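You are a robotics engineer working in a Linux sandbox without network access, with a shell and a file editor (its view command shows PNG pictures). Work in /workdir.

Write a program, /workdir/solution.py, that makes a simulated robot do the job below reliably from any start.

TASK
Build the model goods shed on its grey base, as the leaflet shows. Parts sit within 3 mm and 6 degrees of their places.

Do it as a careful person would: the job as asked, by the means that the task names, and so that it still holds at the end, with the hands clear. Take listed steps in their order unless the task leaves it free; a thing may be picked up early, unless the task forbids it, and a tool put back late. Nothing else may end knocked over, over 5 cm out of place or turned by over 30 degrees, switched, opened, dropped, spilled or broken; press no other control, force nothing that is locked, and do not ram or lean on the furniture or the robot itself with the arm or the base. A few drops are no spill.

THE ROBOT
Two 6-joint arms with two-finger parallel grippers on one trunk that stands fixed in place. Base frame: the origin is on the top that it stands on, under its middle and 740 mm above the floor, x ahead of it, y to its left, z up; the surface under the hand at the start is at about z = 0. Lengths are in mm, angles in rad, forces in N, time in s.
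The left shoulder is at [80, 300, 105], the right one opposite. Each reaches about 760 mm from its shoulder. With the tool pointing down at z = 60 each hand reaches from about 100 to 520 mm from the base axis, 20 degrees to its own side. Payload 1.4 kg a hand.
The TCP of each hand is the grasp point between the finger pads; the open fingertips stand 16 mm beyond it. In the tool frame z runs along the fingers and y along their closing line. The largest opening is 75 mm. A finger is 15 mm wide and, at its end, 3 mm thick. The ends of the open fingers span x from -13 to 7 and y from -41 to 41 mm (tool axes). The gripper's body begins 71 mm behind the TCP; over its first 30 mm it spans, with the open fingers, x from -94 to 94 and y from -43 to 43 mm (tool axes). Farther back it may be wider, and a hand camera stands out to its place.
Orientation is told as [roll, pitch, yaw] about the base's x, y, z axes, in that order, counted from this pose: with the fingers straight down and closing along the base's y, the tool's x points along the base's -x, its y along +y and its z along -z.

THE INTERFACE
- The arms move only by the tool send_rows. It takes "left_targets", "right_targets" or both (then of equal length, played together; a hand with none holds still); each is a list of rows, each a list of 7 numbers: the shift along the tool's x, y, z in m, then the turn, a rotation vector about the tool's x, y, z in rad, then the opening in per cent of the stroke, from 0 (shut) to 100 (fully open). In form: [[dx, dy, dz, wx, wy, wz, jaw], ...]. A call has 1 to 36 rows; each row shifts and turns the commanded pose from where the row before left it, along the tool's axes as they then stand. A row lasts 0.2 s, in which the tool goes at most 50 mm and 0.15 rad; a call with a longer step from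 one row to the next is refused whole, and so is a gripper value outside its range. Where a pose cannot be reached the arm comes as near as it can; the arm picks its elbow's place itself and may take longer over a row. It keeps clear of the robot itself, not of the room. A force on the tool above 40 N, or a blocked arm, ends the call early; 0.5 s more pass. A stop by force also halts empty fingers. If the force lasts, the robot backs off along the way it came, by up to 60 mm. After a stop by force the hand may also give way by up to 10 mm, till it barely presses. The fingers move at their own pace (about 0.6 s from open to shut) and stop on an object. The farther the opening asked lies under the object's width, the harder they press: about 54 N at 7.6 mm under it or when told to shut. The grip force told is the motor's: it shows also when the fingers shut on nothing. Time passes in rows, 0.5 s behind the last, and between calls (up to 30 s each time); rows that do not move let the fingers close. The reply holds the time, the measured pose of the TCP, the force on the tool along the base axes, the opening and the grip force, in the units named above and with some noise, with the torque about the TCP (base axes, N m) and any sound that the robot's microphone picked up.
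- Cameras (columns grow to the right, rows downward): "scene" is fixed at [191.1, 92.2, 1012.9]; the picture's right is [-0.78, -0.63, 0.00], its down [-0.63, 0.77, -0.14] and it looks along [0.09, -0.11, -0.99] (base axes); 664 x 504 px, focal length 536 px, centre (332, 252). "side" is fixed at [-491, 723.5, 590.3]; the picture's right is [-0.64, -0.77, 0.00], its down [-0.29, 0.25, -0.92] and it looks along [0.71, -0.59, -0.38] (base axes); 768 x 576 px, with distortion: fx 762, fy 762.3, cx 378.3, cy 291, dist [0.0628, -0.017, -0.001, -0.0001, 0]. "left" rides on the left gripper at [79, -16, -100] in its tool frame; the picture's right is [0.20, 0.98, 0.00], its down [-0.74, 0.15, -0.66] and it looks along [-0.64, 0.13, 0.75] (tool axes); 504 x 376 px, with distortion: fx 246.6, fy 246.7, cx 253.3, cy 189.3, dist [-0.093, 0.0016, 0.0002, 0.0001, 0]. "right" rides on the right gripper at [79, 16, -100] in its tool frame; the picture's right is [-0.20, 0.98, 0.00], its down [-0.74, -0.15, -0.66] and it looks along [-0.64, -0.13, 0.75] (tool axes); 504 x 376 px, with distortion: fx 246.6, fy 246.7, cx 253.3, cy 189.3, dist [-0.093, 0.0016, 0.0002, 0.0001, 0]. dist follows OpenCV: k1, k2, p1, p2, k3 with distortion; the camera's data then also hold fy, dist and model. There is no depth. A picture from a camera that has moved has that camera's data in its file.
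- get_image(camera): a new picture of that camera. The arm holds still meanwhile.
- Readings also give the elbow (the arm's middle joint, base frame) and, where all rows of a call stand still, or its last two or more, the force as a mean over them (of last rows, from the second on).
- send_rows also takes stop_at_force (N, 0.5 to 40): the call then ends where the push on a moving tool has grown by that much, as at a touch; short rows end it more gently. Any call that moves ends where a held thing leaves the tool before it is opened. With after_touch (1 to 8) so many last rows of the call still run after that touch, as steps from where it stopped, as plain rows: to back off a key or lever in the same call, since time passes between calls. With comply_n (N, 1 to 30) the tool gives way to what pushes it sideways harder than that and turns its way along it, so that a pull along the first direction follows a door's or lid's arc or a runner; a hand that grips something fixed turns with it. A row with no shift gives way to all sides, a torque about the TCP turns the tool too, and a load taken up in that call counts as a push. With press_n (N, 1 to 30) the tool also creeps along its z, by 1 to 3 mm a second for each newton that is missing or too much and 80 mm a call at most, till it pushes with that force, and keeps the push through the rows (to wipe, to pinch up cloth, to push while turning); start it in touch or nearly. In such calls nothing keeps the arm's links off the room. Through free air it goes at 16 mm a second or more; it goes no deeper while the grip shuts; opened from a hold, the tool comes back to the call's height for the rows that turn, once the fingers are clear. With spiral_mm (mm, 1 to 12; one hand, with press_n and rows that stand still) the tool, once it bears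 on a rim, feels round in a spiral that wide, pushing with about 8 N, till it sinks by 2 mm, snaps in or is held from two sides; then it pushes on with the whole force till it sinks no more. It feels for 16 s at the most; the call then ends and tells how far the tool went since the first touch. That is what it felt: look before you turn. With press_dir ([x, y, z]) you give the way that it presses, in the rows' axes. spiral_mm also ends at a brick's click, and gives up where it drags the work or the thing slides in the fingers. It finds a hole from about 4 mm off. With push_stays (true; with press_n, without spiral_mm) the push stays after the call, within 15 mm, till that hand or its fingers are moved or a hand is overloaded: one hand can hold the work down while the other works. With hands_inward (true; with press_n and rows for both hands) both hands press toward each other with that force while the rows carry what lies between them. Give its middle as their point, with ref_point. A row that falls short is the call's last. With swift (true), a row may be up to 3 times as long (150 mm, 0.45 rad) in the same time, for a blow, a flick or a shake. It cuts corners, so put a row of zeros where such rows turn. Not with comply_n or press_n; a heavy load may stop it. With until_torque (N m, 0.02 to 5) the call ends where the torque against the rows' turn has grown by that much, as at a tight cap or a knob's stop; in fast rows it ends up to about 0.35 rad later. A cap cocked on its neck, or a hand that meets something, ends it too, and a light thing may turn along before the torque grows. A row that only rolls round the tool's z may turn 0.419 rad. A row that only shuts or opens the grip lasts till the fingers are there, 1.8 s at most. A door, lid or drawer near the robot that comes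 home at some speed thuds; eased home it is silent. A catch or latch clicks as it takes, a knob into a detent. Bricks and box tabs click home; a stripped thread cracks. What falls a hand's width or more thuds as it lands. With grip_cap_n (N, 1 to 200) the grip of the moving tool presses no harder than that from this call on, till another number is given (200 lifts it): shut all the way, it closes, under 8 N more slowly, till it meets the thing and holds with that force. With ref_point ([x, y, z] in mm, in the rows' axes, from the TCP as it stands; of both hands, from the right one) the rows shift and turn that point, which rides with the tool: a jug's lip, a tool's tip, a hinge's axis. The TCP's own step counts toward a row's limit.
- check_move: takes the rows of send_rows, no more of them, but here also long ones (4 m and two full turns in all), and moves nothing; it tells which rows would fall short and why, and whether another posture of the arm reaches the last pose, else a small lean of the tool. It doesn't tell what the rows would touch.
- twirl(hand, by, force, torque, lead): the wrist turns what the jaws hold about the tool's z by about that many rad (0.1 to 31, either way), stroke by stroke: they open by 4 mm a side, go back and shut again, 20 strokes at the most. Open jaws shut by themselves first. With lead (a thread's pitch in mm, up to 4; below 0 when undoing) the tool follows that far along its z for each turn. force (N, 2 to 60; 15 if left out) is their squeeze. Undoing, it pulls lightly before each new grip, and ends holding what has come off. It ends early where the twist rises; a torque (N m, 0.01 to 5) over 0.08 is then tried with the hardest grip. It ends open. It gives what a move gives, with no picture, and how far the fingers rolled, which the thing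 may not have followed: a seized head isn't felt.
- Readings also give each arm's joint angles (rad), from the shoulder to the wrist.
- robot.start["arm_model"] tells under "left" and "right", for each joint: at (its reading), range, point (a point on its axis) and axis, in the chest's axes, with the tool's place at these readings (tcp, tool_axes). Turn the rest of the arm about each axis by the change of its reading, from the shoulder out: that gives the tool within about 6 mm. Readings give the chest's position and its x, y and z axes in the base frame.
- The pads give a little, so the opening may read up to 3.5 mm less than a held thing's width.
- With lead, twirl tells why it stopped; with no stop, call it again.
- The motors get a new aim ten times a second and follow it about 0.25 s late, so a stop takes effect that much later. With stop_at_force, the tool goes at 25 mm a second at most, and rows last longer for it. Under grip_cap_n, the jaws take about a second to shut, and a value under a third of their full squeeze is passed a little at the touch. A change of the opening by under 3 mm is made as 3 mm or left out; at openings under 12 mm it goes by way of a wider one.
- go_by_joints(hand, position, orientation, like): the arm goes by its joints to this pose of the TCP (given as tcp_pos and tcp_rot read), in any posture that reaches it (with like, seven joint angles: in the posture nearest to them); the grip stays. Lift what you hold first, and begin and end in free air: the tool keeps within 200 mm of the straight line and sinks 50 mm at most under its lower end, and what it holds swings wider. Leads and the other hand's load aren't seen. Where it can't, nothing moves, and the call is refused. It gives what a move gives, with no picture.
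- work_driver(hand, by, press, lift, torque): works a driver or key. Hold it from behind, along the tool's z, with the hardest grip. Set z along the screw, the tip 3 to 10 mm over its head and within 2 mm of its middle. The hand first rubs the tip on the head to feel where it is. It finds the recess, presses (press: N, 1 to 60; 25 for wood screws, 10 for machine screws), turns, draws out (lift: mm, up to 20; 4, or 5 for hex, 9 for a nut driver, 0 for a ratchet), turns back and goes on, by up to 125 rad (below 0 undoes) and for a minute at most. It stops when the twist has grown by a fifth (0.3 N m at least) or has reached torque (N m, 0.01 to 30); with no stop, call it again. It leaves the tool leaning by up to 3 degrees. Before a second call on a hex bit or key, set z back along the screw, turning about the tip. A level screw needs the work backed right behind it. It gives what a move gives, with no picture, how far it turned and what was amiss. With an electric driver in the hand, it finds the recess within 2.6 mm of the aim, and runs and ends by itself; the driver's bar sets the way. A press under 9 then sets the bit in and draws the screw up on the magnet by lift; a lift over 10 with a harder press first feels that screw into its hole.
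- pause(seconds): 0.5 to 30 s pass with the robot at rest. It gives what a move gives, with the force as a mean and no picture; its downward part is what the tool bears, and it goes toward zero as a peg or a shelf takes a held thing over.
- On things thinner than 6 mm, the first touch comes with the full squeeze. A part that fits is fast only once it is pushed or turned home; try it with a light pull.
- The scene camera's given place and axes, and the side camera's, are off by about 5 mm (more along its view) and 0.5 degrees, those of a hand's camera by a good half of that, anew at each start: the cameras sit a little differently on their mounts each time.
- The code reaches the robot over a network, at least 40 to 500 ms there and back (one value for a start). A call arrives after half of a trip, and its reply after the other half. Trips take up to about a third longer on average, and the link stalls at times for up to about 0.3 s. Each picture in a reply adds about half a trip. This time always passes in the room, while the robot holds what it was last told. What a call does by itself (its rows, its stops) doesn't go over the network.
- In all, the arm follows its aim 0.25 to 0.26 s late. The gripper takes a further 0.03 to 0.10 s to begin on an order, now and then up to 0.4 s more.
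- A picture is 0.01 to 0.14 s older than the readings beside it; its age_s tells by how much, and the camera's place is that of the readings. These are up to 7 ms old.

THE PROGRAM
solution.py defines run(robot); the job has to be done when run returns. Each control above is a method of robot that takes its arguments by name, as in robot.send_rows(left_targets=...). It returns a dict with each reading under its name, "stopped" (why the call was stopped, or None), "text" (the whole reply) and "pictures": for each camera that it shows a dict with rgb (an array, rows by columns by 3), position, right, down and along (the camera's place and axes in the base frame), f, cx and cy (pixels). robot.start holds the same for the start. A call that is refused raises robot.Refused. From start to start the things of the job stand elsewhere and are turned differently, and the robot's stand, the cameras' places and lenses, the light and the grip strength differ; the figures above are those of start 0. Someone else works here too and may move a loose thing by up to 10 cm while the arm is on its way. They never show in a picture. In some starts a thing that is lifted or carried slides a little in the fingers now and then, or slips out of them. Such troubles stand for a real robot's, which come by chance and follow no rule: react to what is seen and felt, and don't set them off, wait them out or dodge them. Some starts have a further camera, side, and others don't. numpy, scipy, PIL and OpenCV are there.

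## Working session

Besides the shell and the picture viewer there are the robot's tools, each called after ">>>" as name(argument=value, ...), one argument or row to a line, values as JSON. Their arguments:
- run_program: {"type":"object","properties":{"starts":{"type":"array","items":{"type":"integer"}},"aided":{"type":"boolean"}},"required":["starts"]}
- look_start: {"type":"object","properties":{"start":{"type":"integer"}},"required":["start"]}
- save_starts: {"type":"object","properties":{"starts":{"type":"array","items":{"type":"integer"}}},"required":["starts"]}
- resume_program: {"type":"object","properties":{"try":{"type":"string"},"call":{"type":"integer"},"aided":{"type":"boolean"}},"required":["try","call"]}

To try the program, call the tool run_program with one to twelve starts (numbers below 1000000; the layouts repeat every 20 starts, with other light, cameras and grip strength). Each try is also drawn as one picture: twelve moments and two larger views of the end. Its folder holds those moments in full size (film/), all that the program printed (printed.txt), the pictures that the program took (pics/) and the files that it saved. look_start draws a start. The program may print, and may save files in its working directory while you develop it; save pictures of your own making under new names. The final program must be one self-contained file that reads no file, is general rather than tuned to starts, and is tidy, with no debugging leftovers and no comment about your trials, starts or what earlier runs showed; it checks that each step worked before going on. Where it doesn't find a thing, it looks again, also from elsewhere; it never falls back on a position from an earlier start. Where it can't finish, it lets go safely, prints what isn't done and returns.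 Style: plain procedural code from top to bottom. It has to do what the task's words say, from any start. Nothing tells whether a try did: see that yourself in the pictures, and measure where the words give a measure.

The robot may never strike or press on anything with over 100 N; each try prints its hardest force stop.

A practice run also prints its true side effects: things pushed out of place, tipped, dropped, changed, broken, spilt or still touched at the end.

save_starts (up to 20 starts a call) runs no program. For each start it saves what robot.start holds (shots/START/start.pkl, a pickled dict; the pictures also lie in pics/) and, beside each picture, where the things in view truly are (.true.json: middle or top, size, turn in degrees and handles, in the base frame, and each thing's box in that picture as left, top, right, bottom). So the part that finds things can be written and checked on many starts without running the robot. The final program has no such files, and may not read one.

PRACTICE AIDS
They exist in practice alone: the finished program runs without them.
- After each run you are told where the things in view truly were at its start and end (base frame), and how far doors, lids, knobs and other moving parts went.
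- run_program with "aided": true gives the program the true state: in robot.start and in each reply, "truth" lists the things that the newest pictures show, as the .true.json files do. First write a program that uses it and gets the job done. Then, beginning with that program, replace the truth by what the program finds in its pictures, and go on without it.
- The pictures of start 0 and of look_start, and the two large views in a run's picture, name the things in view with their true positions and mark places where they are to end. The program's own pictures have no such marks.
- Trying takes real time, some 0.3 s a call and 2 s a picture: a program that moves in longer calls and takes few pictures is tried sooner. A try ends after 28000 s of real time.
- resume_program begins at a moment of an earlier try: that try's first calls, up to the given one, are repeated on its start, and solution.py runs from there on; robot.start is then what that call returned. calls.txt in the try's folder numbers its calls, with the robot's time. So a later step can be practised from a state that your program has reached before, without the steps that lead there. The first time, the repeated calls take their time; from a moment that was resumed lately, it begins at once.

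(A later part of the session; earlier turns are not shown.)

```bash
cd /workdir; cat dev/src/e_vision.py dev/src/f_arms.py
```

```text
# ---------------------------------------------------------------- pictures and rays

POINT_DOUBT, LINE_DOUBT = 0.55, 0.2  # pixels
TONE_AXES = np.array([[0.58, 0.58, 0.58], [2.13, -2.13, 0], [1.23, 1.23, -2.46]], np.float32).T
GAMMA = 1.7  # on this scale of brightness a blurred edge is steepest where it truly lies
MODEL_DOUBT = spread(0.08, 0.08, 0.08, 0.05, 0.05, 0.05)


def camera_pose(picture):
    left, _, right = np.linalg.svd(np.c_[picture["right"], picture["down"], picture["along"]])
    return pose(left @ right, picture["position"])


def make_view(name, picture):
    rgb = picture["rgb"].astype(np.float32)
    return {"camera": name, "rgb": rgb, "size": np.array(rgb.shape[1::-1]), "slopes": {},
            "focal": np.array([picture["f"], picture.get("fy", picture["f"])]),
            "centre": np.array([picture["cx"], picture["cy"]]),
            "dist": np.array(picture.get("dist", np.zeros(5)), float)}


def distort(view, xy):
    k1, k2, p1, p2, k3 = view["dist"]
    x, y = xy[..., 0], xy[..., 1]
    r2 = np.minimum(x * x + y * y, 3.0)
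    gain = 1 + r2 * (k1 + r2 * (k2 + r2 * k3))
    return np.stack([x * gain + 2 * p1 * x * y + p2 * (r2 + 2 * x * x),
                     y * gain + 2 * p2 * x * y + p1 * (r2 + 2 * y * y)], -1)


def project(view, points):
    """The pixels of points that are given in the camera's axes."""
    return distort(view, points[..., :2] / np.maximum(points[..., 2:], 1.0)) * view["focal"] + view["centre"]


def rays(view, pixels):
    """The directions, in the camera's axes and with z = 1, of these pixels."""
    wanted = (pixels - view["centre"]) / view["focal"]
    xy = wanted.copy()
    for _ in range(12):
        xy += wanted - distort(view, xy)
    return np.concatenate([xy, np.ones_like(xy[..., :1])], -1)


def cast(C, directions, names):
    """What rays from the camera pose C meet first: depth, index into names, usual colour, and colours in light and in shade."""
    count = len(directions)
    falling = directions @ C[2, :3]
    depth = np.where(falling < -1e-3, (-0.3 - C[2, 3]) / np.minimum(falling, -1e-3), 1e4)
    owner, paint, upward = np.full(count, -1), np.zeros(count, int), np.ones(count)
    for index, name in enumerate(names):
        form, T = FRAMES[name]["form"], where(name)
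        local = inverse(T) @ C
        origin, ways = local[:3, 3], directions @ local[:3, :3].T + 1e-9
        a, b = (form["low"] - 0.1 - origin) / ways, (form["high"] + 0.1 - origin) / ways
        enter, leave = np.minimum(a, b).max(1), np.maximum(a, b).min(1)
        near = np.flatnonzero((enter < leave) & (leave > 0) & (enter < depth))
        if not len(near):
            continue
        normals = form["planes"][..., :3]
        rate = (ways[near] @ normals.reshape(-1, 3).T).reshape(len(near), *normals.shape[:2]) + 1e-12
        reach = -(normals @ origin + form["planes"][..., 3]) / rate
        entering = np.where(rate < 0, reach, -1e9)
        enter = entering.max(2)
        enter[(enter > np.where(rate > 0, reach, 1e9).min(2)) | (enter < 0)] = 1e9
        first, each = enter.argmin(1), np.arange(len(near))
        hit = enter[each, first] < depth[near]
        face, chosen = entering[each, first].argmax(1)[hit], near[hit]
        depth[chosen], owner[chosen] = enter[each, first][hit], index
        paint[chosen] = form["paints"][first[hit]]
        upward[chosen] = normals[first[hit], face] @ T[2, :3]
    lit = np.clip(upward * 2, 0, 2).round()[:, None] / 2
    return depth, owner, PAINT_COLOURS[paint, 0] * lit + PAINT_COLOURS[paint, 1] * (1 - lit), PAINT_COLOURS[paint]


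def tone(rgb):
    """Colours as brightness and two hues, on a scale where a step is the same in light and shade."""
    return np.log(rgb + 25.0) @ TONE_AXES


def bare_table(points):
    """Whether the table at these points is free of other people's work."""
    if "mat" not in FRAMES:
        return np.ones(len(points), bool)
    ahead, aside, _ = (points - where("mat")[:3, 3]).T
    return ((np.abs(aside) < 350) | (ahead < -175)) & (points[:, 0] > -30) & (points[:, 0] < 800)


def expected_edges(view, names, spacing=3.0):
    """The edge points of these things that the camera should see, with the colours on either side."""
    C, everything = where(view["camera"]), things()
    found = []
    for index, name in enumerate(names):
        strewn, T = FRAMES[name]["form"]["strewn"], inverse(C) @ where(name)
        seen = apply(T, strewn[:, :3])
        pixels = project(view, seen)
        along = project(view, seen + 0.5 * strewn[:, 3:6] @ T[:3, :3].T) - pixels
        keep = (seen[:, 2] > 15) & (pixels > 3).all(1) & (pixels < view["size"] - 4).all(1)
        keep &= length(along) * seen[:, 2] > 0.08 * view["focal"][0]
        found.append(np.c_[np.full(len(seen), index), strewn[:, :3], seen, pixels, unit(along)[:, ::-1] * (1, -1), strewn[:, 6]][keep])
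    found = np.concatenate(found)
    cells = np.c_[found[:, 0], found[:, 7:9] // spacing, found[:, 6] // 4, np.abs(found[:, 9]) // 0.25]
    found = found[np.unique(cells.astype(int) @ [10 ** 11, 10 ** 8, 10 ** 5, 10, 1], return_index=True)[1]]
    found = found[cast(C, found[:, 4:7] / found[:, 6:7], everything)[0] > found[:, 6] - 0.4]
    pixels, across = found[:, 7:9], found[:, 9:11]
    steps = np.array([-2.2, -0.15, 0.15, 2.2])[:, None, None]
    directions = rays(view, (pixels + steps * across).reshape(-1, 2))
    depth, owner, colour, extremes = cast(C, directions, everything)
    unknown = (owner < 0) & (depth > np.tile(found[:, 6], 4) + 80) & ~bare_table(apply(C, directions * depth[:, None]))
    owner, colour, extremes = owner.reshape(4, -1), colour.reshape(4, -1, 3), extremes.reshape(4, -1, 2, 3)
    jumps = length(np.diff(colour, axis=0))
    own = np.array([everything.index(name) for name in names])[found[:, 0].astype(int)]
    shaded = np.where((owner == own)[..., None], extremes[:, :, 1], colour)
    changes = np.stack([tone(each[2]) - tone(each[1]) for each in (colour, extremes[:, :, 0], shaded)], 1)
    changes = np.where(length(changes)[..., None] > 0.25, changes, changes[:, :1])
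    keep = (length(changes[:, 0]) > 0.6) & (jumps[1] > 2.5 * np.maximum(jumps[0], jumps[2])) & (owner[1:3] == own).any(0)
    keep &= ~unknown.reshape(4, -1).any(0)
    _, line, crowd = np.unique(found[keep, 0] * 1e4 + found[keep, 11], return_inverse=True, return_counts=True)
    return {"names": names, "index": found[keep, 0].astype(int), "points": found[keep, 1:4],
            "doubt": np.sqrt(POINT_DOUBT ** 2 + crowd[line] * LINE_DOUBT ** 2),
            "across": across[keep], "changes": changes[keep].astype(np.float32)}


def edge_pixels(view, edges):
    """The pixels of the edge points, and how they move with small nudges of their things."""
    names, each = edges["names"], np.arange(len(edges["index"]))
    T = np.array([where(name, view["camera"]) for name in names])[edges["index"]]
    seen = apply(T, edges["points"][:, None])[:, 0]
    pixels = project(view, seen)
    shifts = np.stack([(project(view, seen + 0.01 * T[:, :3, k]) - pixels) / 0.01 for k in range(3)], -1)
    moves = np.zeros((len(each), len(names), 2, 6))
    moves[each, edges["index"]] = np.concatenate([shifts, np.cross(edges["points"][:, None], shifts)], -1)
    return pixels, moves.transpose(0, 2, 1, 3).reshape(len(each), 2, 6 * len(names))


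def freedom(view, names):
    """How far these things may be off in the picture, as a root of their covariance, and the
    step of the map that goes with each of its columns."""
    A = np.concatenate([rates(name, view["camera"]) for name in names])
    root = np.linalg.cholesky(A @ COV @ A.T + np.kron(np.eye(len(names)), MODEL_DOUBT))
    return A, root, COV @ np.linalg.solve(root, A).T


def sample(image, pixels):
    pixels = pixels.astype(np.float32)
    return cv2.remap(image, pixels[..., 0], pixels[..., 1], cv2.INTER_LINEAR, borderMode=cv2.BORDER_REPLICATE)


def slopes(view, blur):
    """The change of tone along x and y over about four blur widths."""
    if blur not in view["slopes"]:
        soft = cv2.GaussianBlur(tone(view["rgb"]), (0, 0), blur)
        view["slopes"][blur] = [cv2.Sobel(soft, cv2.CV_32F, dx, 1 - dx, scale=np.hypot(blur, 1.2) * 2.5 / 8) for dx in (1, 0)]
    return view["slopes"][blur]


def likeness(change, wanted):
    """From 0 to 1: how well changes of tone match the wanted ones in direction and size."""
    size = length(wanted)
    along = (change * wanted).sum(-1) / size
    aside = np.maximum((change * change).sum(-1) - along * along, 0)
    return np.clip(along / np.maximum(0.6 * size, 0.36), 0, 1) / (1 + aside / (0.2 + 0.12 * along * along))


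def search(view, names):
    """The step of the map, within its doubt, that brings these things roughly onto the picture."""
    edges = expected_edges(view, names, 5.0)
    if len(edges["index"]) < 8:
        return np.zeros(len(COV))
    weights = 1 / np.sqrt(np.bincount(edges["index"])[edges["index"]] + 30.0)
    some = RANDOM.choice(len(weights), min(len(weights), 220), replace=False, p=weights / weights.sum())
    edges = {key: value if key == "names" else value[some] for key, value in edges.items()}
    pixels, moves = edge_pixels(view, edges)
    _, root, steps = freedom(view, names)
    moves = moves.reshape(-1, len(root)) @ root
    _, sizes, axes = np.linalg.svd(moves / np.sqrt(len(pixels)), full_matrices=False)
    axes, sizes = axes[sizes > 0.25], sizes[sizes > 0.25]
    if not (sizes > 0.8).any():
        return np.zeros(len(COV))
    moves, wanted = moves @ axes.T, edges["changes"][:, 0]
    across = edges["across"].astype(np.float32)
    tries = RANDOM.normal(size=(1200, len(sizes))) * np.where(np.arange(len(sizes)) < 3, 1.3, 0.6)
    tries[0] = 0
    for blur in (4.0, 4.0, 2.5, 2.5, 1.5, 1.5, 1.0):
        if blur > 1.5 and blur > 0.8 * sizes[0]:
            continue
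        spots = pixels + (tries @ moves.T).reshape(len(tries), -1, 2)
        dx, dy = slopes(view, blur)
        change = sample(dx, spots) * across[:, :1] + sample(dy, spots) * across[:, 1:]
        score = likeness(change, wanted).mean(1) - 0.004 * (tries ** 2).sum(1)
        best = tries[np.argsort(-score)[:12]]
        tries = np.repeat(best, 30, axis=0)
        tries += RANDOM.normal(size=tries.shape) * np.minimum(0.55 * blur / sizes, 0.6)
        tries[::30] = best
    return steps @ axes.T @ best[0]


def measure(view, edges, pixels, reach):
    """For each edge point, how far across it the picture's own edge lies, and how alike that is."""
    across, steps = edges["across"], np.arange(-reach - 2, reach + 2.1, 0.5)
    spots = pixels[:, None] + steps[:, None] * across[:, None]
    along = across[:, None, ::-1] * (1, -1)
    line = sum(sample(view["rgb"], spots + k * along) for k in (-1.3, 0, 1.3)) / 3
    tones, line = tone(line), (line / 255) ** GAMMA
    alike = likeness((tones[:, 8:] - tones[:, :-8])[:, None], edges["changes"][:, :, None]).max(1)
    rise, way = line[:, 4:] + line[:, 3:-1] - line[:, 1:-3] - line[:, :-4], unit(line[:, 8:] - line[:, :-8])
    before, middle, after = [(rise[:, k:k + way.shape[1]] * way).sum(2) for k in (1, 2, 3)]
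    worth = alike * ((middle >= before) & (middle > after))
    worth *= np.clip(middle / ((middle * alike).max(1, keepdims=True) + 1e-4), 0, 1) ** 0.5
    steps, each = steps[4:-4], np.arange(len(pixels))
    k = (worth * np.exp(-0.5 * (steps / (0.6 * reach)) ** 2)).argmax(1)
    between = 0.5 * (before - after)[each, k] / np.minimum((before - 2 * middle + after)[each, k], -1e-3)
    return steps[k] + 0.5 * np.clip(between, -1, 1), worth[each, k]


def agreement(view, name):
    """From 0 to 1: how closely the edges of a thing lie on the picture's, with short edges weighing as much as long ones."""
    edges = expected_edges(view, [name])
    if len(edges["index"]) < 12:
        return 0.0
    misses, worth = measure(view, edges, edge_pixels(view, edges)[0], 2.5)
    return np.average(np.minimum(2 * worth, 1) * np.exp(-0.5 * (misses / 0.8) ** 2), weights=edges["doubt"] ** -2)


def fit(view, names):
    """Corrects the map till the edges of these things lie on the picture's.

    Returns, for each thing, how many edge points should show and which share of them does.
    """
    before, done = remember(), search(view, names)
    correct(done)
    for reach, softness in ((5.0, 1.5), (3.5, 0.8), (2.5, 0.5)):
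        edges = expected_edges(view, names)
        if not len(edges["index"]):
            recall(before)
            return {name: (0, 0.0) for name in names}
        pixels, moves = edge_pixels(view, edges)
        misses, worth = measure(view, edges, pixels, reach)
        A, root, steps = freedom(view, names)
        moves = np.einsum("nc,nck->nk", edges["across"], moves)
        wanted, moves = misses + moves @ (A @ done), moves @ root
        for width in softness * np.array([3, 2, 1.4, 1, 1]):
            weights = (worth / edges["doubt"] / (1 + (misses / width) ** 2)) ** 2
            known = np.eye(len(root)) + (moves.T * weights) @ moves
            best = np.linalg.solve(known, moves.T @ (weights * wanted))
            misses = wanted - moves @ best
        correct(steps @ best - done)
        done = steps @ best
    COV[:] -= steps @ (np.eye(len(root)) - np.linalg.inv(known)) @ steps.T
    counts = np.bincount(edges["index"], minlength=len(names))
    shown = np.bincount(edges["index"], (np.abs(misses) < 1.0) & (worth > 0.3), len(names))
    return dict(zip(names, zip(counts, shown / np.maximum(counts, 1))))


# ---------------------------------------------------------------- the arms

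HANDS = {"left": 1, "right": -1}
ARMS = {}
FOOT = (60.0, 300.0, 105.0)
SHOULDER, UPPER_ARM, FOREARM, FOREARM_BEND, WRIST = 20.0, 264.0, 252.24, 0.2402, 74.1
DOWN = np.diag([-1.0, 1.0, -1.0, 1.0])
WRIST_TO_TCP = at(44.0, 0.0, 166.2)
LOWEST = np.array([-2.58, -1.536, 0.45, -1.536, -1.536, -2.059])
HIGHEST = np.array([2.58, 2.059, 3.054, 1.536, 1.536, 2.059])
FRICTION = np.array([0.005, 0.004, 0.014, 0.0095, 0.009, 0.009])  # how far each joint trails its aim
LOADED_FRICTION = np.array([0, 0.0128, 0, 0.013, 0.02, 0])  # and how much farther for each 300 mm of the hand's lever
STROKE = 75.0
ERROR_KINDS = {"zero": [0.02, 0.04, 0.04, 0.05, 0.04, 0.03],
               "sag": [1e-4, 0.008, 0.008, 0.012, 0.012, 1e-4],
               "play": [0.003, 1e-4, 1e-4, 0.001, 0.001, 0.001]}
UNMODELLED = spread(1.0, 1.0, 1.0, 0.25, 0.25, 0.25)
JITTER = spread(0.4, 0.4, 0.3, 0.08, 0.08, 0.08)


def links(q):
    """The poses of upper arm, forearm, wrist and TCP on the arm's foot, at these joint angles."""
    q = np.moveaxis(q, -1, 0)
    upper = turn("z", q[0]) @ at(x=SHOULDER) @ turn("y", q[1])
    fore = upper @ at(z=UPPER_ARM) @ turn("y", q[2] - FOREARM_BEND)
    wrist = fore @ at(z=FOREARM) @ turn("y", q[3] + FOREARM_BEND) @ at(z=WRIST) @ turn("y", -np.pi)
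    return upper, fore, wrist, wrist @ turn("x", q[4]) @ turn("z", q[5]) @ DOWN @ WRIST_TO_TCP


def joints_for(T):
    """The joint angles for these poses of the TCP on the arm's foot; nan where out of reach."""
    W = T @ inverse(WRIST_TO_TCP) @ DOWN
    heading = np.arctan2(W[..., 1, 3], W[..., 0, 3])
    M = turn("z", -heading) @ W
    pitch = np.arctan2(M[..., 0, 2], M[..., 2, 2]) + np.pi
    out, up = M[..., 0, 3] - SHOULDER - WRIST * np.sin(pitch), M[..., 2, 3] - WRIST * np.cos(pitch)
    cosine = (out ** 2 + up ** 2 - UPPER_ARM ** 2 - FOREARM ** 2) / (2 * UPPER_ARM * FOREARM)
    bend = np.arccos(np.where(np.abs(cosine) < 1, cosine, np.nan))
    shoulder = np.arctan2(out, up) - np.arctan2(FOREARM * np.sin(bend), UPPER_ARM + FOREARM * np.cos(bend))
    return np.stack([heading, shoulder, bend + FOREARM_BEND, pitch - shoulder - bend - FOREARM_BEND,
                     np.arcsin(np.clip(-M[..., 1, 2], -1, 1)), np.arctan2(M[..., 1, 0], M[..., 1, 1])], -1)


def jacobian(q):
    """The shift and turn of the TCP, in the tool's axes, for each joint's turn."""
    D = inverse(links(q)[3]) @ links(q + 1e-5 * np.eye(6))[3]
    return np.c_[D[:, :3, 3], D[:, 2, 1], D[:, 0, 2], D[:, 1, 0]].T / 1e-5


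def foot_of(hand):
    return at(FOOT[0], FOOT[1] * HANDS[hand], FOOT[2])


def joints_at(hand, T):
    """The true joint angles that bring the TCP to these poses of the map."""
    return joints_for(inverse(where(hand + " foot")) @ T @ inverse(FRAMES[hand]["T"]))


def error_sizes(q, side):
    """How strongly each kind of joint error acts: always, by the hand's lever, by the last move."""
    heights = apply(links(q + 1e-4 * np.eye(7, 6))[3], [(-30, 0, -110)])[:, 0, 2]
    return {"zero": np.ones(6), "sag": (heights[6] - heights[:6]) / 1e-4 / 300, "play": side}


def joint_errors(hand, q, side):
    """How far the joints truly are from their readings."""
    return sum(FRAMES[f"{hand} {kind}"]["errors"] * size for kind, size in error_sizes(q, side).items())


def place_arm(hand):
    """Sets the arm's frame by its readings and by what is known of their errors."""
    arm = ARMS[hand]
    arm["q"] = arm["read"] + joint_errors(hand, arm["read"], arm["side"])
    sizes, J = error_sizes(arm["read"], arm["side"]), jacobian(arm["q"])
    FRAMES[hand + " arm"].update(T=links(arm["q"])[3],
                                 gain=sum(J * size @ FRAMES[f"{hand} {kind}"]["gain"] for kind, size in sizes.items()))


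def room_in_joints(hand, q):
    """How far the joints stay inside their ranges, truly and by their readings."""
    read, lead = q - FRAMES[hand + " zero"]["errors"], FRICTION + 0.004
    room = np.minimum(np.minimum(q, read - lead) - LOWEST, HIGHEST - np.maximum(q, read + lead))
    return np.nan_to_num(room.min(-1), nan=-1.0)


def take_joints(hand, read):
    """Takes in new joint readings; what the error model misses fades as the posture changes."""
    arm, rows = ARMS[hand], FRAMES[hand]["rows"]
    way = length(read - arm["read"])
    if way > 0.003:
        kept = np.exp(-way / 0.8)
        FRAMES[hand]["T"] = nudge(kept * offset(np.eye(4), FRAMES[hand]["T"]))
        COV[rows, :] *= kept
        COV[:, rows] *= kept
        loosen(hand, (1 - kept ** 2) * UNMODELLED + JITTER)
    arm["read"] = read
    place_arm(hand)


def read_pose(reply, hand):
    turned = Rotation.from_euler("xyz", reply[hand + "_tcp_rot"]).as_matrix()
    return pose(turned, reply[hand + "_tcp_pos"]) @ DOWN


def take_readings(reply):
    for hand, arm in ARMS.items():
        take_joints(hand, joints_for(inverse(foot_of(hand)) @ read_pose(reply, hand)))
        arm["opening"] = reply[hand + "_opening"]
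        if arm["held"] and arm["opening"] < 0.7 * arm["width"] - 1.5:
            say("NOTE dropped", arm["held"], where(arm["held"])[:3, 3], reply["stopped"])
            hang(arm["held"], None)
            FRAMES[arm["held"]].update(absent=True, sure=False)
            arm["held"] = None
        for side in (-1, 1):
            put(f"{hand} finger {side}", at(y=side * arm["opening"] / 2), spread(0, 0.3, 0, 0, 0, 0), hand, FINGERS[side])


def enter_arms(start):
    for hand in HANDS:
        T = read_pose(start, hand)
        ARMS[hand] = {"read": joints_for(inverse(foot_of(hand)) @ T), "side": np.zeros(6), "bias": np.zeros(6), "band": FRICTION,
                      "jaw": STROKE, "held": None}
        for kind, sizes in ERROR_KINDS.items():
            put(f"{hand} {kind}", np.eye(4), np.diag(np.square(sizes)))
        put(hand + " foot", foot_of(hand), spread(20, 20, 20, 0.4, 0.4, 0))
        put(hand + " arm", np.eye(4), np.zeros((6, 6)), hand + " foot")
        put(hand, np.eye(4), UNMODELLED, hand + " arm")
        put(hand + " grip", np.eye(4), np.zeros((6, 6)), hand)
        put(hand + " camera", inverse(T) @ camera_pose(start["pictures"][hand]), spread(2.2, 2.2, 2.8, 0.3, 0.3, 0.3), hand)
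    take_readings(start)
    for hand in HANDS:
        settle(hand, where(hand), (6, 6, 6, 30, 30, 30))


# ---------------------------------------------------------------- moving

def set_aim(robot, hand):
    """Makes the pose that the arm reads its commanded pose, from which the next rows count."""
    arm = ARMS[hand]
    arm["aim"] = np.clip(arm["read"], LOWEST + 0.01, HIGHEST - 0.01)
    T = foot_of(hand) @ links(arm["aim"])[3] @ DOWN
    try:
        take_readings(robot.go_by_joints(hand=hand, position=T[:3, 3].tolist(),
                                         orientation=Rotation.from_matrix(T[:3, :3]).as_euler("xyz").tolist()))
    except robot.Refused:
        pass


def send_aims(robot, hand, aims, rest, **options):
    """Plays these joint aims as rows. False if the robot ended that early."""
    arm, rows = ARMS[hand], []
    jaw = float(np.clip(arm["jaw"] / STROKE, 0, 1) * 100)
    for aim in aims:
        T = links(np.linspace(arm["aim"], aim, 9))[3]
        count = int(max(max(length(step[:3]) / 42, length(step[3:]) / 0.13) for step in map(offset, T, T[1:])) * 8) + 1
        T = links(np.linspace(arm["aim"], aim, count + 1))[3]
        rows += [[*(step * (0.001, 0.001, 0.001, 1, 1, 1)).tolist(), jaw] for step in map(offset, T, T[1:])]
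        arm["aim"] = aim
    rows += [[0.0] * 6 + [jaw]] * rest
    for first in range(0, len(rows), 36):
        reply = robot.send_rows(**{hand + "_targets": rows[first:first + 36]}, **options)
        take_readings(reply)
        if reply["stopped"] or "out of reach" in reply["text"]:
            set_aim(robot, hand)
            return False
    return True


def friction(hand, q):
    return ARMS[hand]["band"] + LOADED_FRICTION * np.abs(error_sizes(q, 0)["sag"])


def aims_along(hand, path):
    """The aims that lead the true joints along a path: each leads its joint by the friction."""
    arm = ARMS[hand]
    here, aim, aims = arm["q"], arm["aim"], []
    for q in path:
        moves = np.abs(q - here) > 0.0015
        side, band = np.where(moves, np.sign(q - here), arm["side"]), friction(hand, q)
        lead = side * band + arm["bias"] - joint_errors(hand, q - arm["q"] + arm["read"], side)
        if (side != arm["side"]).any():
            aims.append(np.where(moves, here + lead - 0.15 * side * band, aim))
        here, aim, arm["side"] = np.where(moves, q, here), np.where(moves, q + lead, aim), side
        aims.append(aim)
    return np.clip(aims, LOWEST + 0.003, HIGHEST - 0.003)


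def follow(robot, hand, path, rest=3, free=True):
    """Leads the arm along a path of true joint angles; in free air, learns how far it trails."""
    arm = ARMS[hand]
    before = arm["read"]
    done = len(path) > 0 and not np.isnan(path).any() and send_aims(robot, hand, aims_along(hand, path), rest)
    if done and free and rest > 1:
        trailed = np.clip(arm["aim"] - arm["read"] - arm["side"] * friction(hand, arm["q"]) - arm["bias"], -0.008, 0.008)
        stuck = np.abs(arm["read"] - before) < 0.003
        arm["bias"] = arm["bias"] + np.where(stuck, 0.5 * (trailed * arm["side"] > 0), 0.2) * trailed
        arm["band"] = np.clip(arm["band"] + 0.08 * ~stuck * trailed * arm["side"], FRICTION - 0.003, FRICTION + 0.005)
    return done


def line(hand, A, B, step=12.0):
    """The joint angles along a straight line of the TCP, without its first pose."""
    way = offset(A, B)
    count = int(max(length(way[:3]) / step, length(way[3:]) / 0.08)) + 1
    return joints_at(hand, np.array([A @ nudge(way * k / count) for k in range(1, count + 1)]))


def go_straight(robot, hand, T, step=12.0, **options):
    return follow(robot, hand, line(hand, where(hand), T, step), **options)


def set_jaws(robot, hand, opening, **options):
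    ARMS[hand]["jaw"] = opening
    return send_aims(robot, hand, [], 2, **options)
```

```bash
cd /workdir; cat dev/src/g_plan.py dev/src/h_find.py dev/src/h_gone.py
```

```text
# ---------------------------------------------------------------- keeping clear

def finger_balls():
    """Balls (x, y, z, radius) that fill the finger on the +y side, with its pad at y = 0."""
    heights, backs, thicknesses = np.array(FINGER_SECTIONS[::-1])[:, [0, 2, 4]].T
    balls = []
    for z in (13.5, 8, 1, -7, -16, -27, -40, -55, -72):
        radius = max(np.interp(z, heights, thicknesses) / 2, 2.0)
        front, back = 7.5 - radius, np.interp(z, heights, backs) + 0.7 * radius
        count = int((front - back) / max(8.0, 1.6 * radius)) + 2
        balls += [(x, radius, z, radius) for x in np.linspace(back, front, count)]
    return np.array(balls)


FINGER_BALLS = finger_balls()
BODY_BALLS = np.array([(x, y, -80, 22) for x in (-72, -44, -14) for y in (-25, 0, 25)]
                      + [(x, -6 - x / 8, -122 + x / 8, 10) for x in range(0, 70, 13)]
                      + [(-44, 0, -125, 32), (-44, 0, -166, 34), (85, -17, -109, 21)])
LINK_BALLS = [np.array(balls, float) for balls in (
    [(0, 0, z, 42) for z in (90, 150, 210, 264)],
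    [(-30, 0, z, 40) for z in (40, 100, 160, 220)],
    [(0, 0, WRIST, 42), (0, 0, 35, 36), (62, 0, 18, 40)])]
# The robot refuses poses in which these balls round the tool meet these balls round the arm's foot.
GUARDED_HAND = np.array([(90, -18, -112, 31), (88, -22, -66, 19),
                         *[(x, side * y, z, r) for x, y, z, r in ((-56, 28, -60, 56), (-2, 55, -55, 30), (-1, 36, 2, 30)) for side in (-1, 1)]])
GUARDED_FOOT = np.array([(3, 0, -4, 46), (-10, 0, -55, 39), (8, 73, -62, 18), (8, -73, -62, 18)])
FIXTURES = {}


def hand_balls(hand, openings):
    fingers = np.concatenate([FINGER_BALLS + (0, opening / 2, 0, 0) for opening in openings])
    return np.concatenate([fingers, fingers * (1, -1, 1, 1), BODY_BALLS * (1, HANDS[hand], 1, 1)])


def moved_hull(planes, T):
    normals = planes[:, :3] @ T[:3, :3].T
    return np.c_[normals, planes[:, 3] - normals @ T[:3, 3]]


def hulls_of(names):
    return [moved_hull(planes, where(name)) for name in names for planes in FRAMES[name]["form"]["hulls"]]


def obstacles(hand, skip=()):
    """The planes of the convex hulls that this arm must keep clear of, apart from these things. The table comes first."""
    fixed = [hull for name, hulls in FIXTURES.items() if name != hand for hull in hulls]
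    return fixed + hulls_of([name for name in scenery() if name not in ("mat", *skip)])


def gaps(centres, radii, hulls):
    """For each set of balls, the least gap to these hulls."""
    points = centres.reshape(-1, 3).T.astype(np.float32)
    least = np.full(points.shape[1], 1e3, np.float32)
    for planes in hulls:
        planes = planes.astype(np.float32)
        least = np.minimum(least, (planes[:, :3] @ points + planes[:, 3:]).max(0))
    return (least.reshape(centres.shape[:-1]) - radii).min(-1, initial=1e3)


def arm_balls(hand, q, balls):
    """The centres, at each of these joint angles, and the radii of these balls on the tool and of those on the links."""
    *arm, tool = [where(hand + " foot") @ T for T in links(q)]
    centres = [apply(T, some[:, :3]) for T, some in zip([tool @ FRAMES[hand]["T"], *arm], [balls, *LINK_BALLS])]
    return np.concatenate(centres, -2), np.concatenate([balls, *LINK_BALLS])[:, 3]


def clearance(hand, q, openings, hulls, load=None):
    """The least gap, at each of these joint angles, between the room and the arm with its load,
    which is given as points in the tool's axes."""
    balls = hand_balls(hand, openings)
    if load is not None:
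        balls = np.concatenate([np.c_[load, np.zeros(len(load))], balls])
    centres, radii = arm_balls(hand, q, balls)
    body = slice(len(balls) - len(BODY_BALLS), len(balls))
    upper_arm = centres[..., None, len(balls):len(balls) + 4, :]
    own = (length(centres[..., body, None, :] - upper_arm).min(-1) - 45 - radii[body]).min(-1)
    guarded = apply(links(q - FRAMES[hand + " zero"]["errors"])[3], GUARDED_HAND[:, :3] * (1, HANDS[hand], 1))
    guard = (length(guarded[..., None, :] - GUARDED_FOOT[:, :3]) - GUARDED_HAND[:, 3:] - GUARDED_FOOT[:, 3]).min((-1, -2)) - 3
    beyond_shoulder = np.arange(len(radii)) != len(balls)
    return np.minimum(np.minimum(own, guard), gaps(centres[..., beyond_shoulder, :], radii[beyond_shoulder], hulls))


def load_of(hand):
    name = ARMS[hand]["held"]
    return apply(where(name, hand), FRAMES[name]["form"]["outline"]) if name else None


def ways_out(q):
    """Postures to pass next to this one: raised by more and more, or drawn back along the fingers."""
    back = joints_for(links(q)[3] @ at(z=-50))
    return [q - (0, lift, 0, 0, 0, 0) for lift in (0, 0.12, 0.25, 0.45)] + ([] if np.isnan(back).any() else [back])


def legs(corners):
    """About how far the hand goes from each of these postures to the next."""
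    return length(np.diff(corners, axis=-2) * (330, 330, 330, 200, 200, 100)) + 1e-6


def postures_along(corners, ways):
    """The postures that lie so far along the legs between these corners."""
    sizes = legs(corners)[..., None, :]
    return corners[..., :1, :] + np.clip((ways[..., None] - np.cumsum(sizes, -1)) / sizes + 1, 0, 1) @ np.diff(corners, axis=-2)


def route(hand, goal):
    """Joint angles that lead to the goal, clear of the room but low with a load, and slowly at either end; None if none do."""
    start, hulls, load = ARMS[hand]["q"], obstacles(hand), load_of(hand)
    openings = [max(ARMS[hand]["opening"], ARMS[hand]["jaw"])]
    ends = clearance(hand, np.array([start, goal]), openings, hulls, load)
    tries, best = np.array(list(itertools.product([start], ways_out(start), ways_out(goal), [goal]))), None
    for _ in range(12):
        total = legs(tries).sum(1)
        ways = total[:, None] * np.sin(np.linspace(0, np.pi / 2, 56)) ** 2
        q = postures_along(tries, ways)
        wanted = np.minimum(np.minimum(ends[0] + 0.25 * ways, ends[1] + 0.25 * (total[:, None] - ways)) - 2, 25)
        lack = ((wanted - clearance(hand, q, openings, hulls, load)) / (1 + np.maximum(wanted, 0) / 8)).max(1)
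        heights = links(q)[3][..., 2, 3] * (load is not None)
        climb = heights.max(1) - heights[0, [0, -1]].max()
        cost = total + 2 * climb + 300 * np.maximum(lack, 0) + 1e4 * (room_in_joints(hand, tries[:, 1:3]).min(1) < -0.03)
        k = cost.argmin()
        if best is None or cost[k] < best[0]:
            best = cost[k], lack[k], climb[k], tries[k]
        if best[1] < 0.4 and best[2] < 50:
            break
        tries = np.repeat([best[3]], 24, axis=0)
        tries[:, 1:3] += RANDOM.normal(size=(24, 2, 6)) * (0.12, 0.15, 0.2, 0.2, 0.1, 0.2) * RANDOM.uniform(0.05, 1.3, (24, 2, 1))
    say("  carry" if load is not None else "  way", ARMS[hand]["held"], ends.round(), round(best[1], 1), round(best[2]))
    marks = np.cumsum(legs(best[3]))
    slowly = np.array([way for way in (4, 12, 25, 45, 70, 100) if way < marks[-1] / 2])
    return postures_along(best[3], np.sort(np.r_[marks[:2], marks, slowly, marks[-1] - slowly])) if best[1] < 2.5 else None


def pass_through(robot, hand, goal):
    """Brings the arm to these joint angles, clear of the room; a move that ends early is planned anew."""
    for _ in range(3):
        set_aim(robot, hand)
        path = None if np.isnan(goal).any() else route(hand, goal)
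        if path is not None and follow(robot, hand, path):
            return True
    return False


def park(robot, hand, heading=2.3):
    """Raises the arm and swings it out by this angle to its side, where it is out of the way."""
    parked = np.array([heading * HANDS[hand], -0.1, 1.4, 1.3, 0.0, 0.0])
    return np.abs(ARMS[hand]["q"] - parked).max() < 0.2 or pass_through(robot, hand, parked)


def travel(robot, hand, goal):
    return all(park(robot, other) for other in HANDS if other != hand) and pass_through(robot, hand, goal)


def enter_fixtures(scene_camera):
    """The table, the arms' columns and the trunk with the pole that leans toward the fixed camera."""
    FIXTURES["table"] = [np.array([[0, 0, 1.0, -0.5]])]
    FIXTURES["trunk"] = [drum(52, (0, 110), "lead", sides=10)["planes"],
                         solid([(x + k * scene_camera[0], y + k * scene_camera[1], k * scene_camera[2])
                                for x in (-45, 45) for y in (-45, 45) for k in (0, 0.6)], "lead")["planes"]]
    FIXTURES["columns"] = [moved_hull(part["planes"], at(FOOT[0], FOOT[1] * side)) for side in HANDS.values()
                           for part in (drum(45, (0, 140), "lead", sides=10), block(70, 204, (0, 8), "lead"))]
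    for hand in HANDS:
        FIXTURES[hand] = [moved_hull(drum(75, (0, 430), "lead", sides=10)["planes"], at(*foot_of(hand)[:2, 3]))]


# ---------------------------------------------------------------- finding things

WORK_AREA = np.array([(0.0, -760.0), (660.0, 760.0)])
COLOUR_DOUBT = np.array([0.7, 0.28, 0.28], np.float32)


def mismatch(tones, wanted):
    """From 0 to about 2: how unlike these tones are."""
    return 0.5 * np.log1p(np.square((tones - wanted) / COLOUR_DOUBT).sum(-1))


def pixel_grid(low, high, stride):
    """The middles of the squares of stride by stride pixels, from the low square up to the high one."""
    return (np.stack(np.meshgrid(np.arange(low[0], high[0]), np.arange(low[1], high[1])), -1) + 0.5) * stride - 0.5


def exposed(colours, gain):
    """The tones that usual colours get in a picture with this gain for red, green and blue."""
    return tone(np.minimum((colours + 25.0) * gain - 25, 255)).astype(np.float32)


def colour_gain(rgb, choices):
    """The gain under which most pixels show their colour of one of the choices, and each choice shows."""
    def worth(gain):
        return sum(np.exp(-4 * mismatch(tone(rgb), exposed(colours, gain))).sum() ** 0.5 for colours in choices)

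    best = max(np.concatenate([((rgb + 25) / (colours + 25))[::len(rgb) // 40 + 1] for colours in choices]), key=worth)
    for size in (0.06, 0.03):
        best = max([best, *best * np.exp(RANDOM.normal(0, size, (25, 1)) + RANDOM.normal(0, size / 4, (25, 3)))], key=worth)
    return best


def compare(view, names, stride):
    """The picture's tones, how badly these things explain them, how high those stand there, and the colour gain."""
    C, size = where(view["camera"]), view["size"] // stride
    directions = rays(view, pixel_grid((0, 0), size, stride).reshape(-1, 2))
    depth, _, colours, _ = cast(C, directions, names)
    points = apply(C, directions * depth[:, None])
    rgb = cv2.resize(view["rgb"][:size[1] * stride, :size[0] * stride], size, interpolation=cv2.INTER_AREA)
    inside = np.flatnonzero(((points[:, :2] > WORK_AREA[0]) & (points[:, :2] < WORK_AREA[1])).all(1))
    some = RANDOM.choice(inside, 3000) if len(inside) else np.arange(len(points))
    choices = [colours[some]] if "mat" in names else [colours[some], np.array(PAINTS["mat"][0])]
    gain = colour_gain(rgb.reshape(-1, 3)[some], choices)
    tones = tone(rgb)
    return (tones, mismatch(tones, exposed(colours, gain).reshape(tones.shape)), points[:, 2].reshape(tones.shape[:2])), gain


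def slide(view, name, compared, gain, stride, reach):
    """Slides the likeness of a thing over the picture by up to so many squares.

    Returns how much better, up to 1, it explains the picture at its best, and the shift on the table to there.
    """
    C, names = where(view["camera"]), family(name)
    outline = np.concatenate([apply(where(other), FRAMES[other]["form"]["outline"]) for other in names])
    pixels = np.clip(project(view, apply(inverse(C), outline)), -0.2 * view["size"], 1.2 * view["size"]) / stride
    low, high = pixels.min(0).astype(int) - 5, pixels.max(0).astype(int) + 7
    grid = pixel_grid(low, high, stride)
    _, owner, colour, _ = cast(C, rays(view, grid.reshape(-1, 2)), names)
    inside = (owner >= 0).reshape(grid.shape[:2]).astype(np.float32)
    rim = cv2.dilate(inside, np.ones((11, 11))) - cv2.dilate(inside, np.ones((5, 5)))
    rows, columns = [np.arange(low[k] - reach, high[k] + reach) for k in (1, 0)]
    tones, miss, height = [image[np.ix_(rows.clip(0, len(image) - 1), columns.clip(0, image.shape[1] - 1))] for image in compared]
    shown = (height < outline[:, 2].max()) * np.outer(rows == rows.clip(0, len(compared[1]) - 1), columns == columns.clip(0, compared[1].shape[1] - 1))
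    score = -(name != "leaflet") * 0.7 * cv2.matchTemplate(miss * shown, rim, cv2.TM_CCORR) / rim.sum()
    _, firsts, shade = np.unique(colour @ (1, 512, 512 ** 2) * (owner >= 0), return_index=True, return_inverse=True)
    for k in range(1, len(firsts)):
        better = (miss - mismatch(tones, exposed(colour[firsts[k]], gain))) * shown
        score += cv2.matchTemplate(better, (shade == k).reshape(inside.shape).astype(np.float32), cv2.TM_CCORR) / inside.sum()
    _, best, _, spot = cv2.minMaxLoc(score)
    middle = outline.mean(0)
    way = C[:3, :3] @ rays(view, project(view, apply(inverse(C), [middle]))[0] + (np.array(spot) - reach) * stride)
    return best, C[:3, 3] + way * (middle[2] - C[2, 3]) / way[2] - middle


def candidates(view, name, span, area):
    """The poses, with scores and the best first, in which the picture may show a thing that stands
    upright within this area, turned by up to this angle either way."""
    frame, C, kept = FRAMES[name], where(view["camera"]), FRAMES[name]["T"]
    size = (frame["form"]["high"] - frame["form"]["low"])[:2]
    pixel = C[2, 3] / view["focal"][0]
    stride, cell = int(np.sqrt(size.prod()) / pixel / 35) + 1, 0.09 * C[2, 3] + 0.1 * size.max()
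    others = [other for other in things() if other not in family(name)]
    compared, gain = compare(view, others, stride)
    taken = hulls_of(set(others) - {"mat"}) + FIXTURES["trunk"] + FIXTURES["columns"]
    cells = np.stack(np.meshgrid(*[np.linspace(a, b, int((b - a) / cell) * 2 + 3)[1::2] for a, b in area.T], 0), -1).reshape(-1, 3)
    seen = apply(inverse(C), cells)
    cells = cells[(seen[:, 2] > 0.5 * length(seen)) & (np.abs(project(view, seen) / view["size"] - 0.5) < 0.56).all(1)]

    def attempt(T, reach):
        frame["T"] = T
        score, shift = slide(view, name, compared, gain, stride, int(reach / pixel / stride) + 1)
        T = at(*shift) @ T
        free = score > 0 and (T[:2, 3] > area[0]).all() and (T[:2, 3] < area[1]).all() and gaps(apply(T, [frame["form"]["outline"].mean(0)]), 0, taken) > 0
        return score if free else -1.0, T

    step = 30 * DEG * min(1.0, (size.min() / size.max()) ** 0.5 * 1.2)
    yaws = np.linspace(-span, span, 2 * int(2 * span / step) + 3)[1::2]
    found = [max((attempt(at(*middle, yaw), 0.75 * cell) for yaw in yaws), key=first) for middle in cells]
    found = sorted(found, key=first, reverse=True)[:4]
    for turned in (0.33 * step, 0.11 * step):
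        found = [max((attempt(pose(rotation((0, 0, k * turned)) @ T[:3, :3], T[:3, 3]), 0.15 * cell) for k in (-1, 0, 1)), key=first)
                 for _, T in found]
    frame["T"] = kept
    return sorted(found, key=first, reverse=True)


def first(pair):
    return pair[0]


# ---------------------------------------------------------------- finding a thing that has been moved or has fallen

CUBE_TURNS = pose(Rotation.create_group("O").as_matrix())
GRID = 2.0
FIRST_VIEWS = {}


def clue(view, name):
    """Adds to a picture how much better than the map each paint of a missing thing explains each spot of it.
    What the fixed camera has shown from the start counts for less."""
    stride = 1 if view["camera"] == "scene camera" else 2
    (tones, miss, height), gain = compare(view, [other for other in things() if name not in lineage(other)], stride)
    miss, better = cv2.erode(miss, np.ones((3, 3))), np.zeros((len(PAINTS), *miss.shape), np.float32)
    for paint in np.unique(skin_of(name)[:, 6]).astype(int):
        better[paint, 1:-1, 1:-1] = (miss - mismatch(tones, exposed(PAINT_COLOURS[paint, :, None, None], gain)).min(0))[1:-1, 1:-1]
    if stride == 1:
        change = cv2.blur(mismatch(tones, tone(FIRST_VIEWS["scene"]["rgb"])), (3, 3))
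        better = np.minimum(better, better * (0.3 + 2 * change))
    return {**view, "pose": where(view["camera"]), "stride": stride, "better": better, "height": height}


def skin_of(name):
    """Points on a thing and all that is on it, in its own axes, with their normals and paints."""
    skins = [(where(other, name), frame["form"]["skin"]) for other, frame in FRAMES.items() if frame["form"] and name in lineage(other)]
    return np.concatenate([np.c_[apply(T, skin[:, :3]), skin[:, 3:6] @ T[:3, :3].T, skin[:, 6]] for T, skin in skins])


def support_for(view, points, paints):
    """How strongly a clue speaks for these paints at these points; 0 where they are hidden."""
    pixels = (project(view, apply(inverse(view["pose"]), points)) + 0.5) / view["stride"]
    columns, rows = np.moveaxis(np.clip(pixels, 0, np.array(view["height"].shape[::-1]) - 1).astype(int), -1, 0)
    return view["better"][paints, rows, columns] * (view["height"][rows, columns] < points[..., 2] + 3)


def relief(name, area):
    """The points of a grid over this area, at the height of what stands there besides this thing."""
    grid = np.stack(np.meshgrid(*[np.arange(low, high, GRID) for low, high in area.T], indexing="ij"), -1)
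    directions = np.c_[grid.reshape(-1, 2) / 1e5, np.full(grid.size // 2, -1.0)]
    depth = cast(at(z=1e5), directions, [other for other in scenery() if not {name, "leaflet"} & set(lineage(other))])[0]
    return np.dstack([grid, cv2.erode((1e5 - depth).reshape(grid.shape[:2]), np.ones((3, 3)))])


def likelihood(points, last, searched):
    """From 0 to 1: a thing is likeliest to be near where it was last, clear of the robot, and not where it was sought in vain."""
    chance = (gaps(points[..., None, :], 0, FIXTURES["trunk"] + FIXTURES["columns"]) > 20) / (1 + (length(points[..., :2] - last[:2]) / 250) ** 2)
    for place in searched:
        chance *= 1 - 0.4 * np.exp(-(length(points[..., :2] - place[:2]) / 30) ** 2)
    return chance


def resting_poses(clues, name, area, last, searched):
    """The few poses, with scores and the best first, in which a thing lies in this area so that it explains the clues."""
    ground, skin = relief(name, area), RANDOM.permutation(skin_of(name))[:300]
    middle, size = skin[:, :3].mean(0), length(np.ptp(skin[:, :3], axis=0))
    leaning = np.array([1.0, 1.0, 0.0]) * (name in STEPS)
    turns = CUBE_TURNS[(CUBE_TURNS[:, 2, 2] > 0.5) | (name in STEPS)]

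    def lay(poses, count):
        """Lets poses of the thing's middle down onto the ground, and scores them by so many points."""
        points = apply(poses, skin[:count, :3] - middle)
        cells = np.clip((points[..., :2] - area[0]) / GRID + 0.5, 0, np.array(ground.shape[:2]) - 1).astype(int)
        lift = (ground[cells[..., 0], cells[..., 1], 2] - points[..., 2]).max(-1)
        points[..., 2] += lift[..., None]
        poses[..., 2, 3] += lift
        normals, total = skin[:count, 3:6] @ np.swapaxes(poses[..., :3, :3], -1, -2), 0
        for view in clues:
            facing = np.maximum((normals * unit(view["pose"][:3, 3] - points)).sum(-1), 0)
            total += 4 * (facing * support_for(view, points, skin[:count, 6].astype(int))).mean(-1)
        return total * likelihood(poses[..., :3, 3], last, searched)

    def shaken(poses, shift, angle):
        sizes = RANDOM.random((len(poses), 1)) * (RANDOM.random((len(poses), 5)) < 0.6)
        turned = Rotation.from_rotvec(RANDOM.normal(0, angle, (len(poses), 3)) * sizes[:, 2:] * (leaning + (0, 0, 1))).as_matrix()
        return pose(turned @ poses[:, :3, :3], poses[:, :3, 3] + np.c_[RANDOM.normal(0, shift, (len(poses), 2)) * sizes[:, :2], 0 * sizes[:, 0]])

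    def climb(poses, widths, count):
        for width in widths:
            tries = shaken(np.repeat(poses, 24, axis=0), width * size / 8, width * 0.5).reshape(-1, 24, 4, 4)
            tries[:, 0] = poses
            scores = lay(tries, count)
            poses = tries[np.arange(len(tries)), scores.argmax(1)]
        order = np.argsort(-scores.max(1))
        return poses[order], scores.max(1)[order]

    spots = (ground + (0, 0, 5)).reshape(-1, 3)
    heat = sum(support_for(view, spots, np.unique(skin[:, 6:], axis=0).astype(int)).max(0) for view in clues)
    heat = cv2.GaussianBlur(np.maximum(heat, 1e-3).reshape(ground.shape[:2]), (0, 0), size / 8 / GRID).ravel()
    heat = (heat * likelihood(spots, last, searched)) ** 4
    spots = RANDOM.choice(spots, 8000, p=heat / heat.sum())
    poses = shaken(at(*spots.T, RANDOM.uniform(-np.pi, np.pi, len(spots))) @ RANDOM.choice(turns, len(spots)), size / 8, 0.4)
    poses, _ = climb(poses[np.argsort(-lay(poses, 80))[:60]], (1, 1, 1, 0.7, 0.7, 0.5, 0.5), 120)
    poses, scores = climb(np.concatenate([poses[:8], poses[0] @ turns]), (0.7, 0.7, 0.5, 0.5, 0.35, 0.35, 0.2, 0.2, 0.1, 0.1), 300)
    found = []
    for score, T in zip(scores, poses @ at(*-middle)):
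        if all(np.trace((inverse(other) @ T @ symmetries(name)).T).max() < 3.5 for _, other in found):
            found.append((score, T))
    return found[:4]
```

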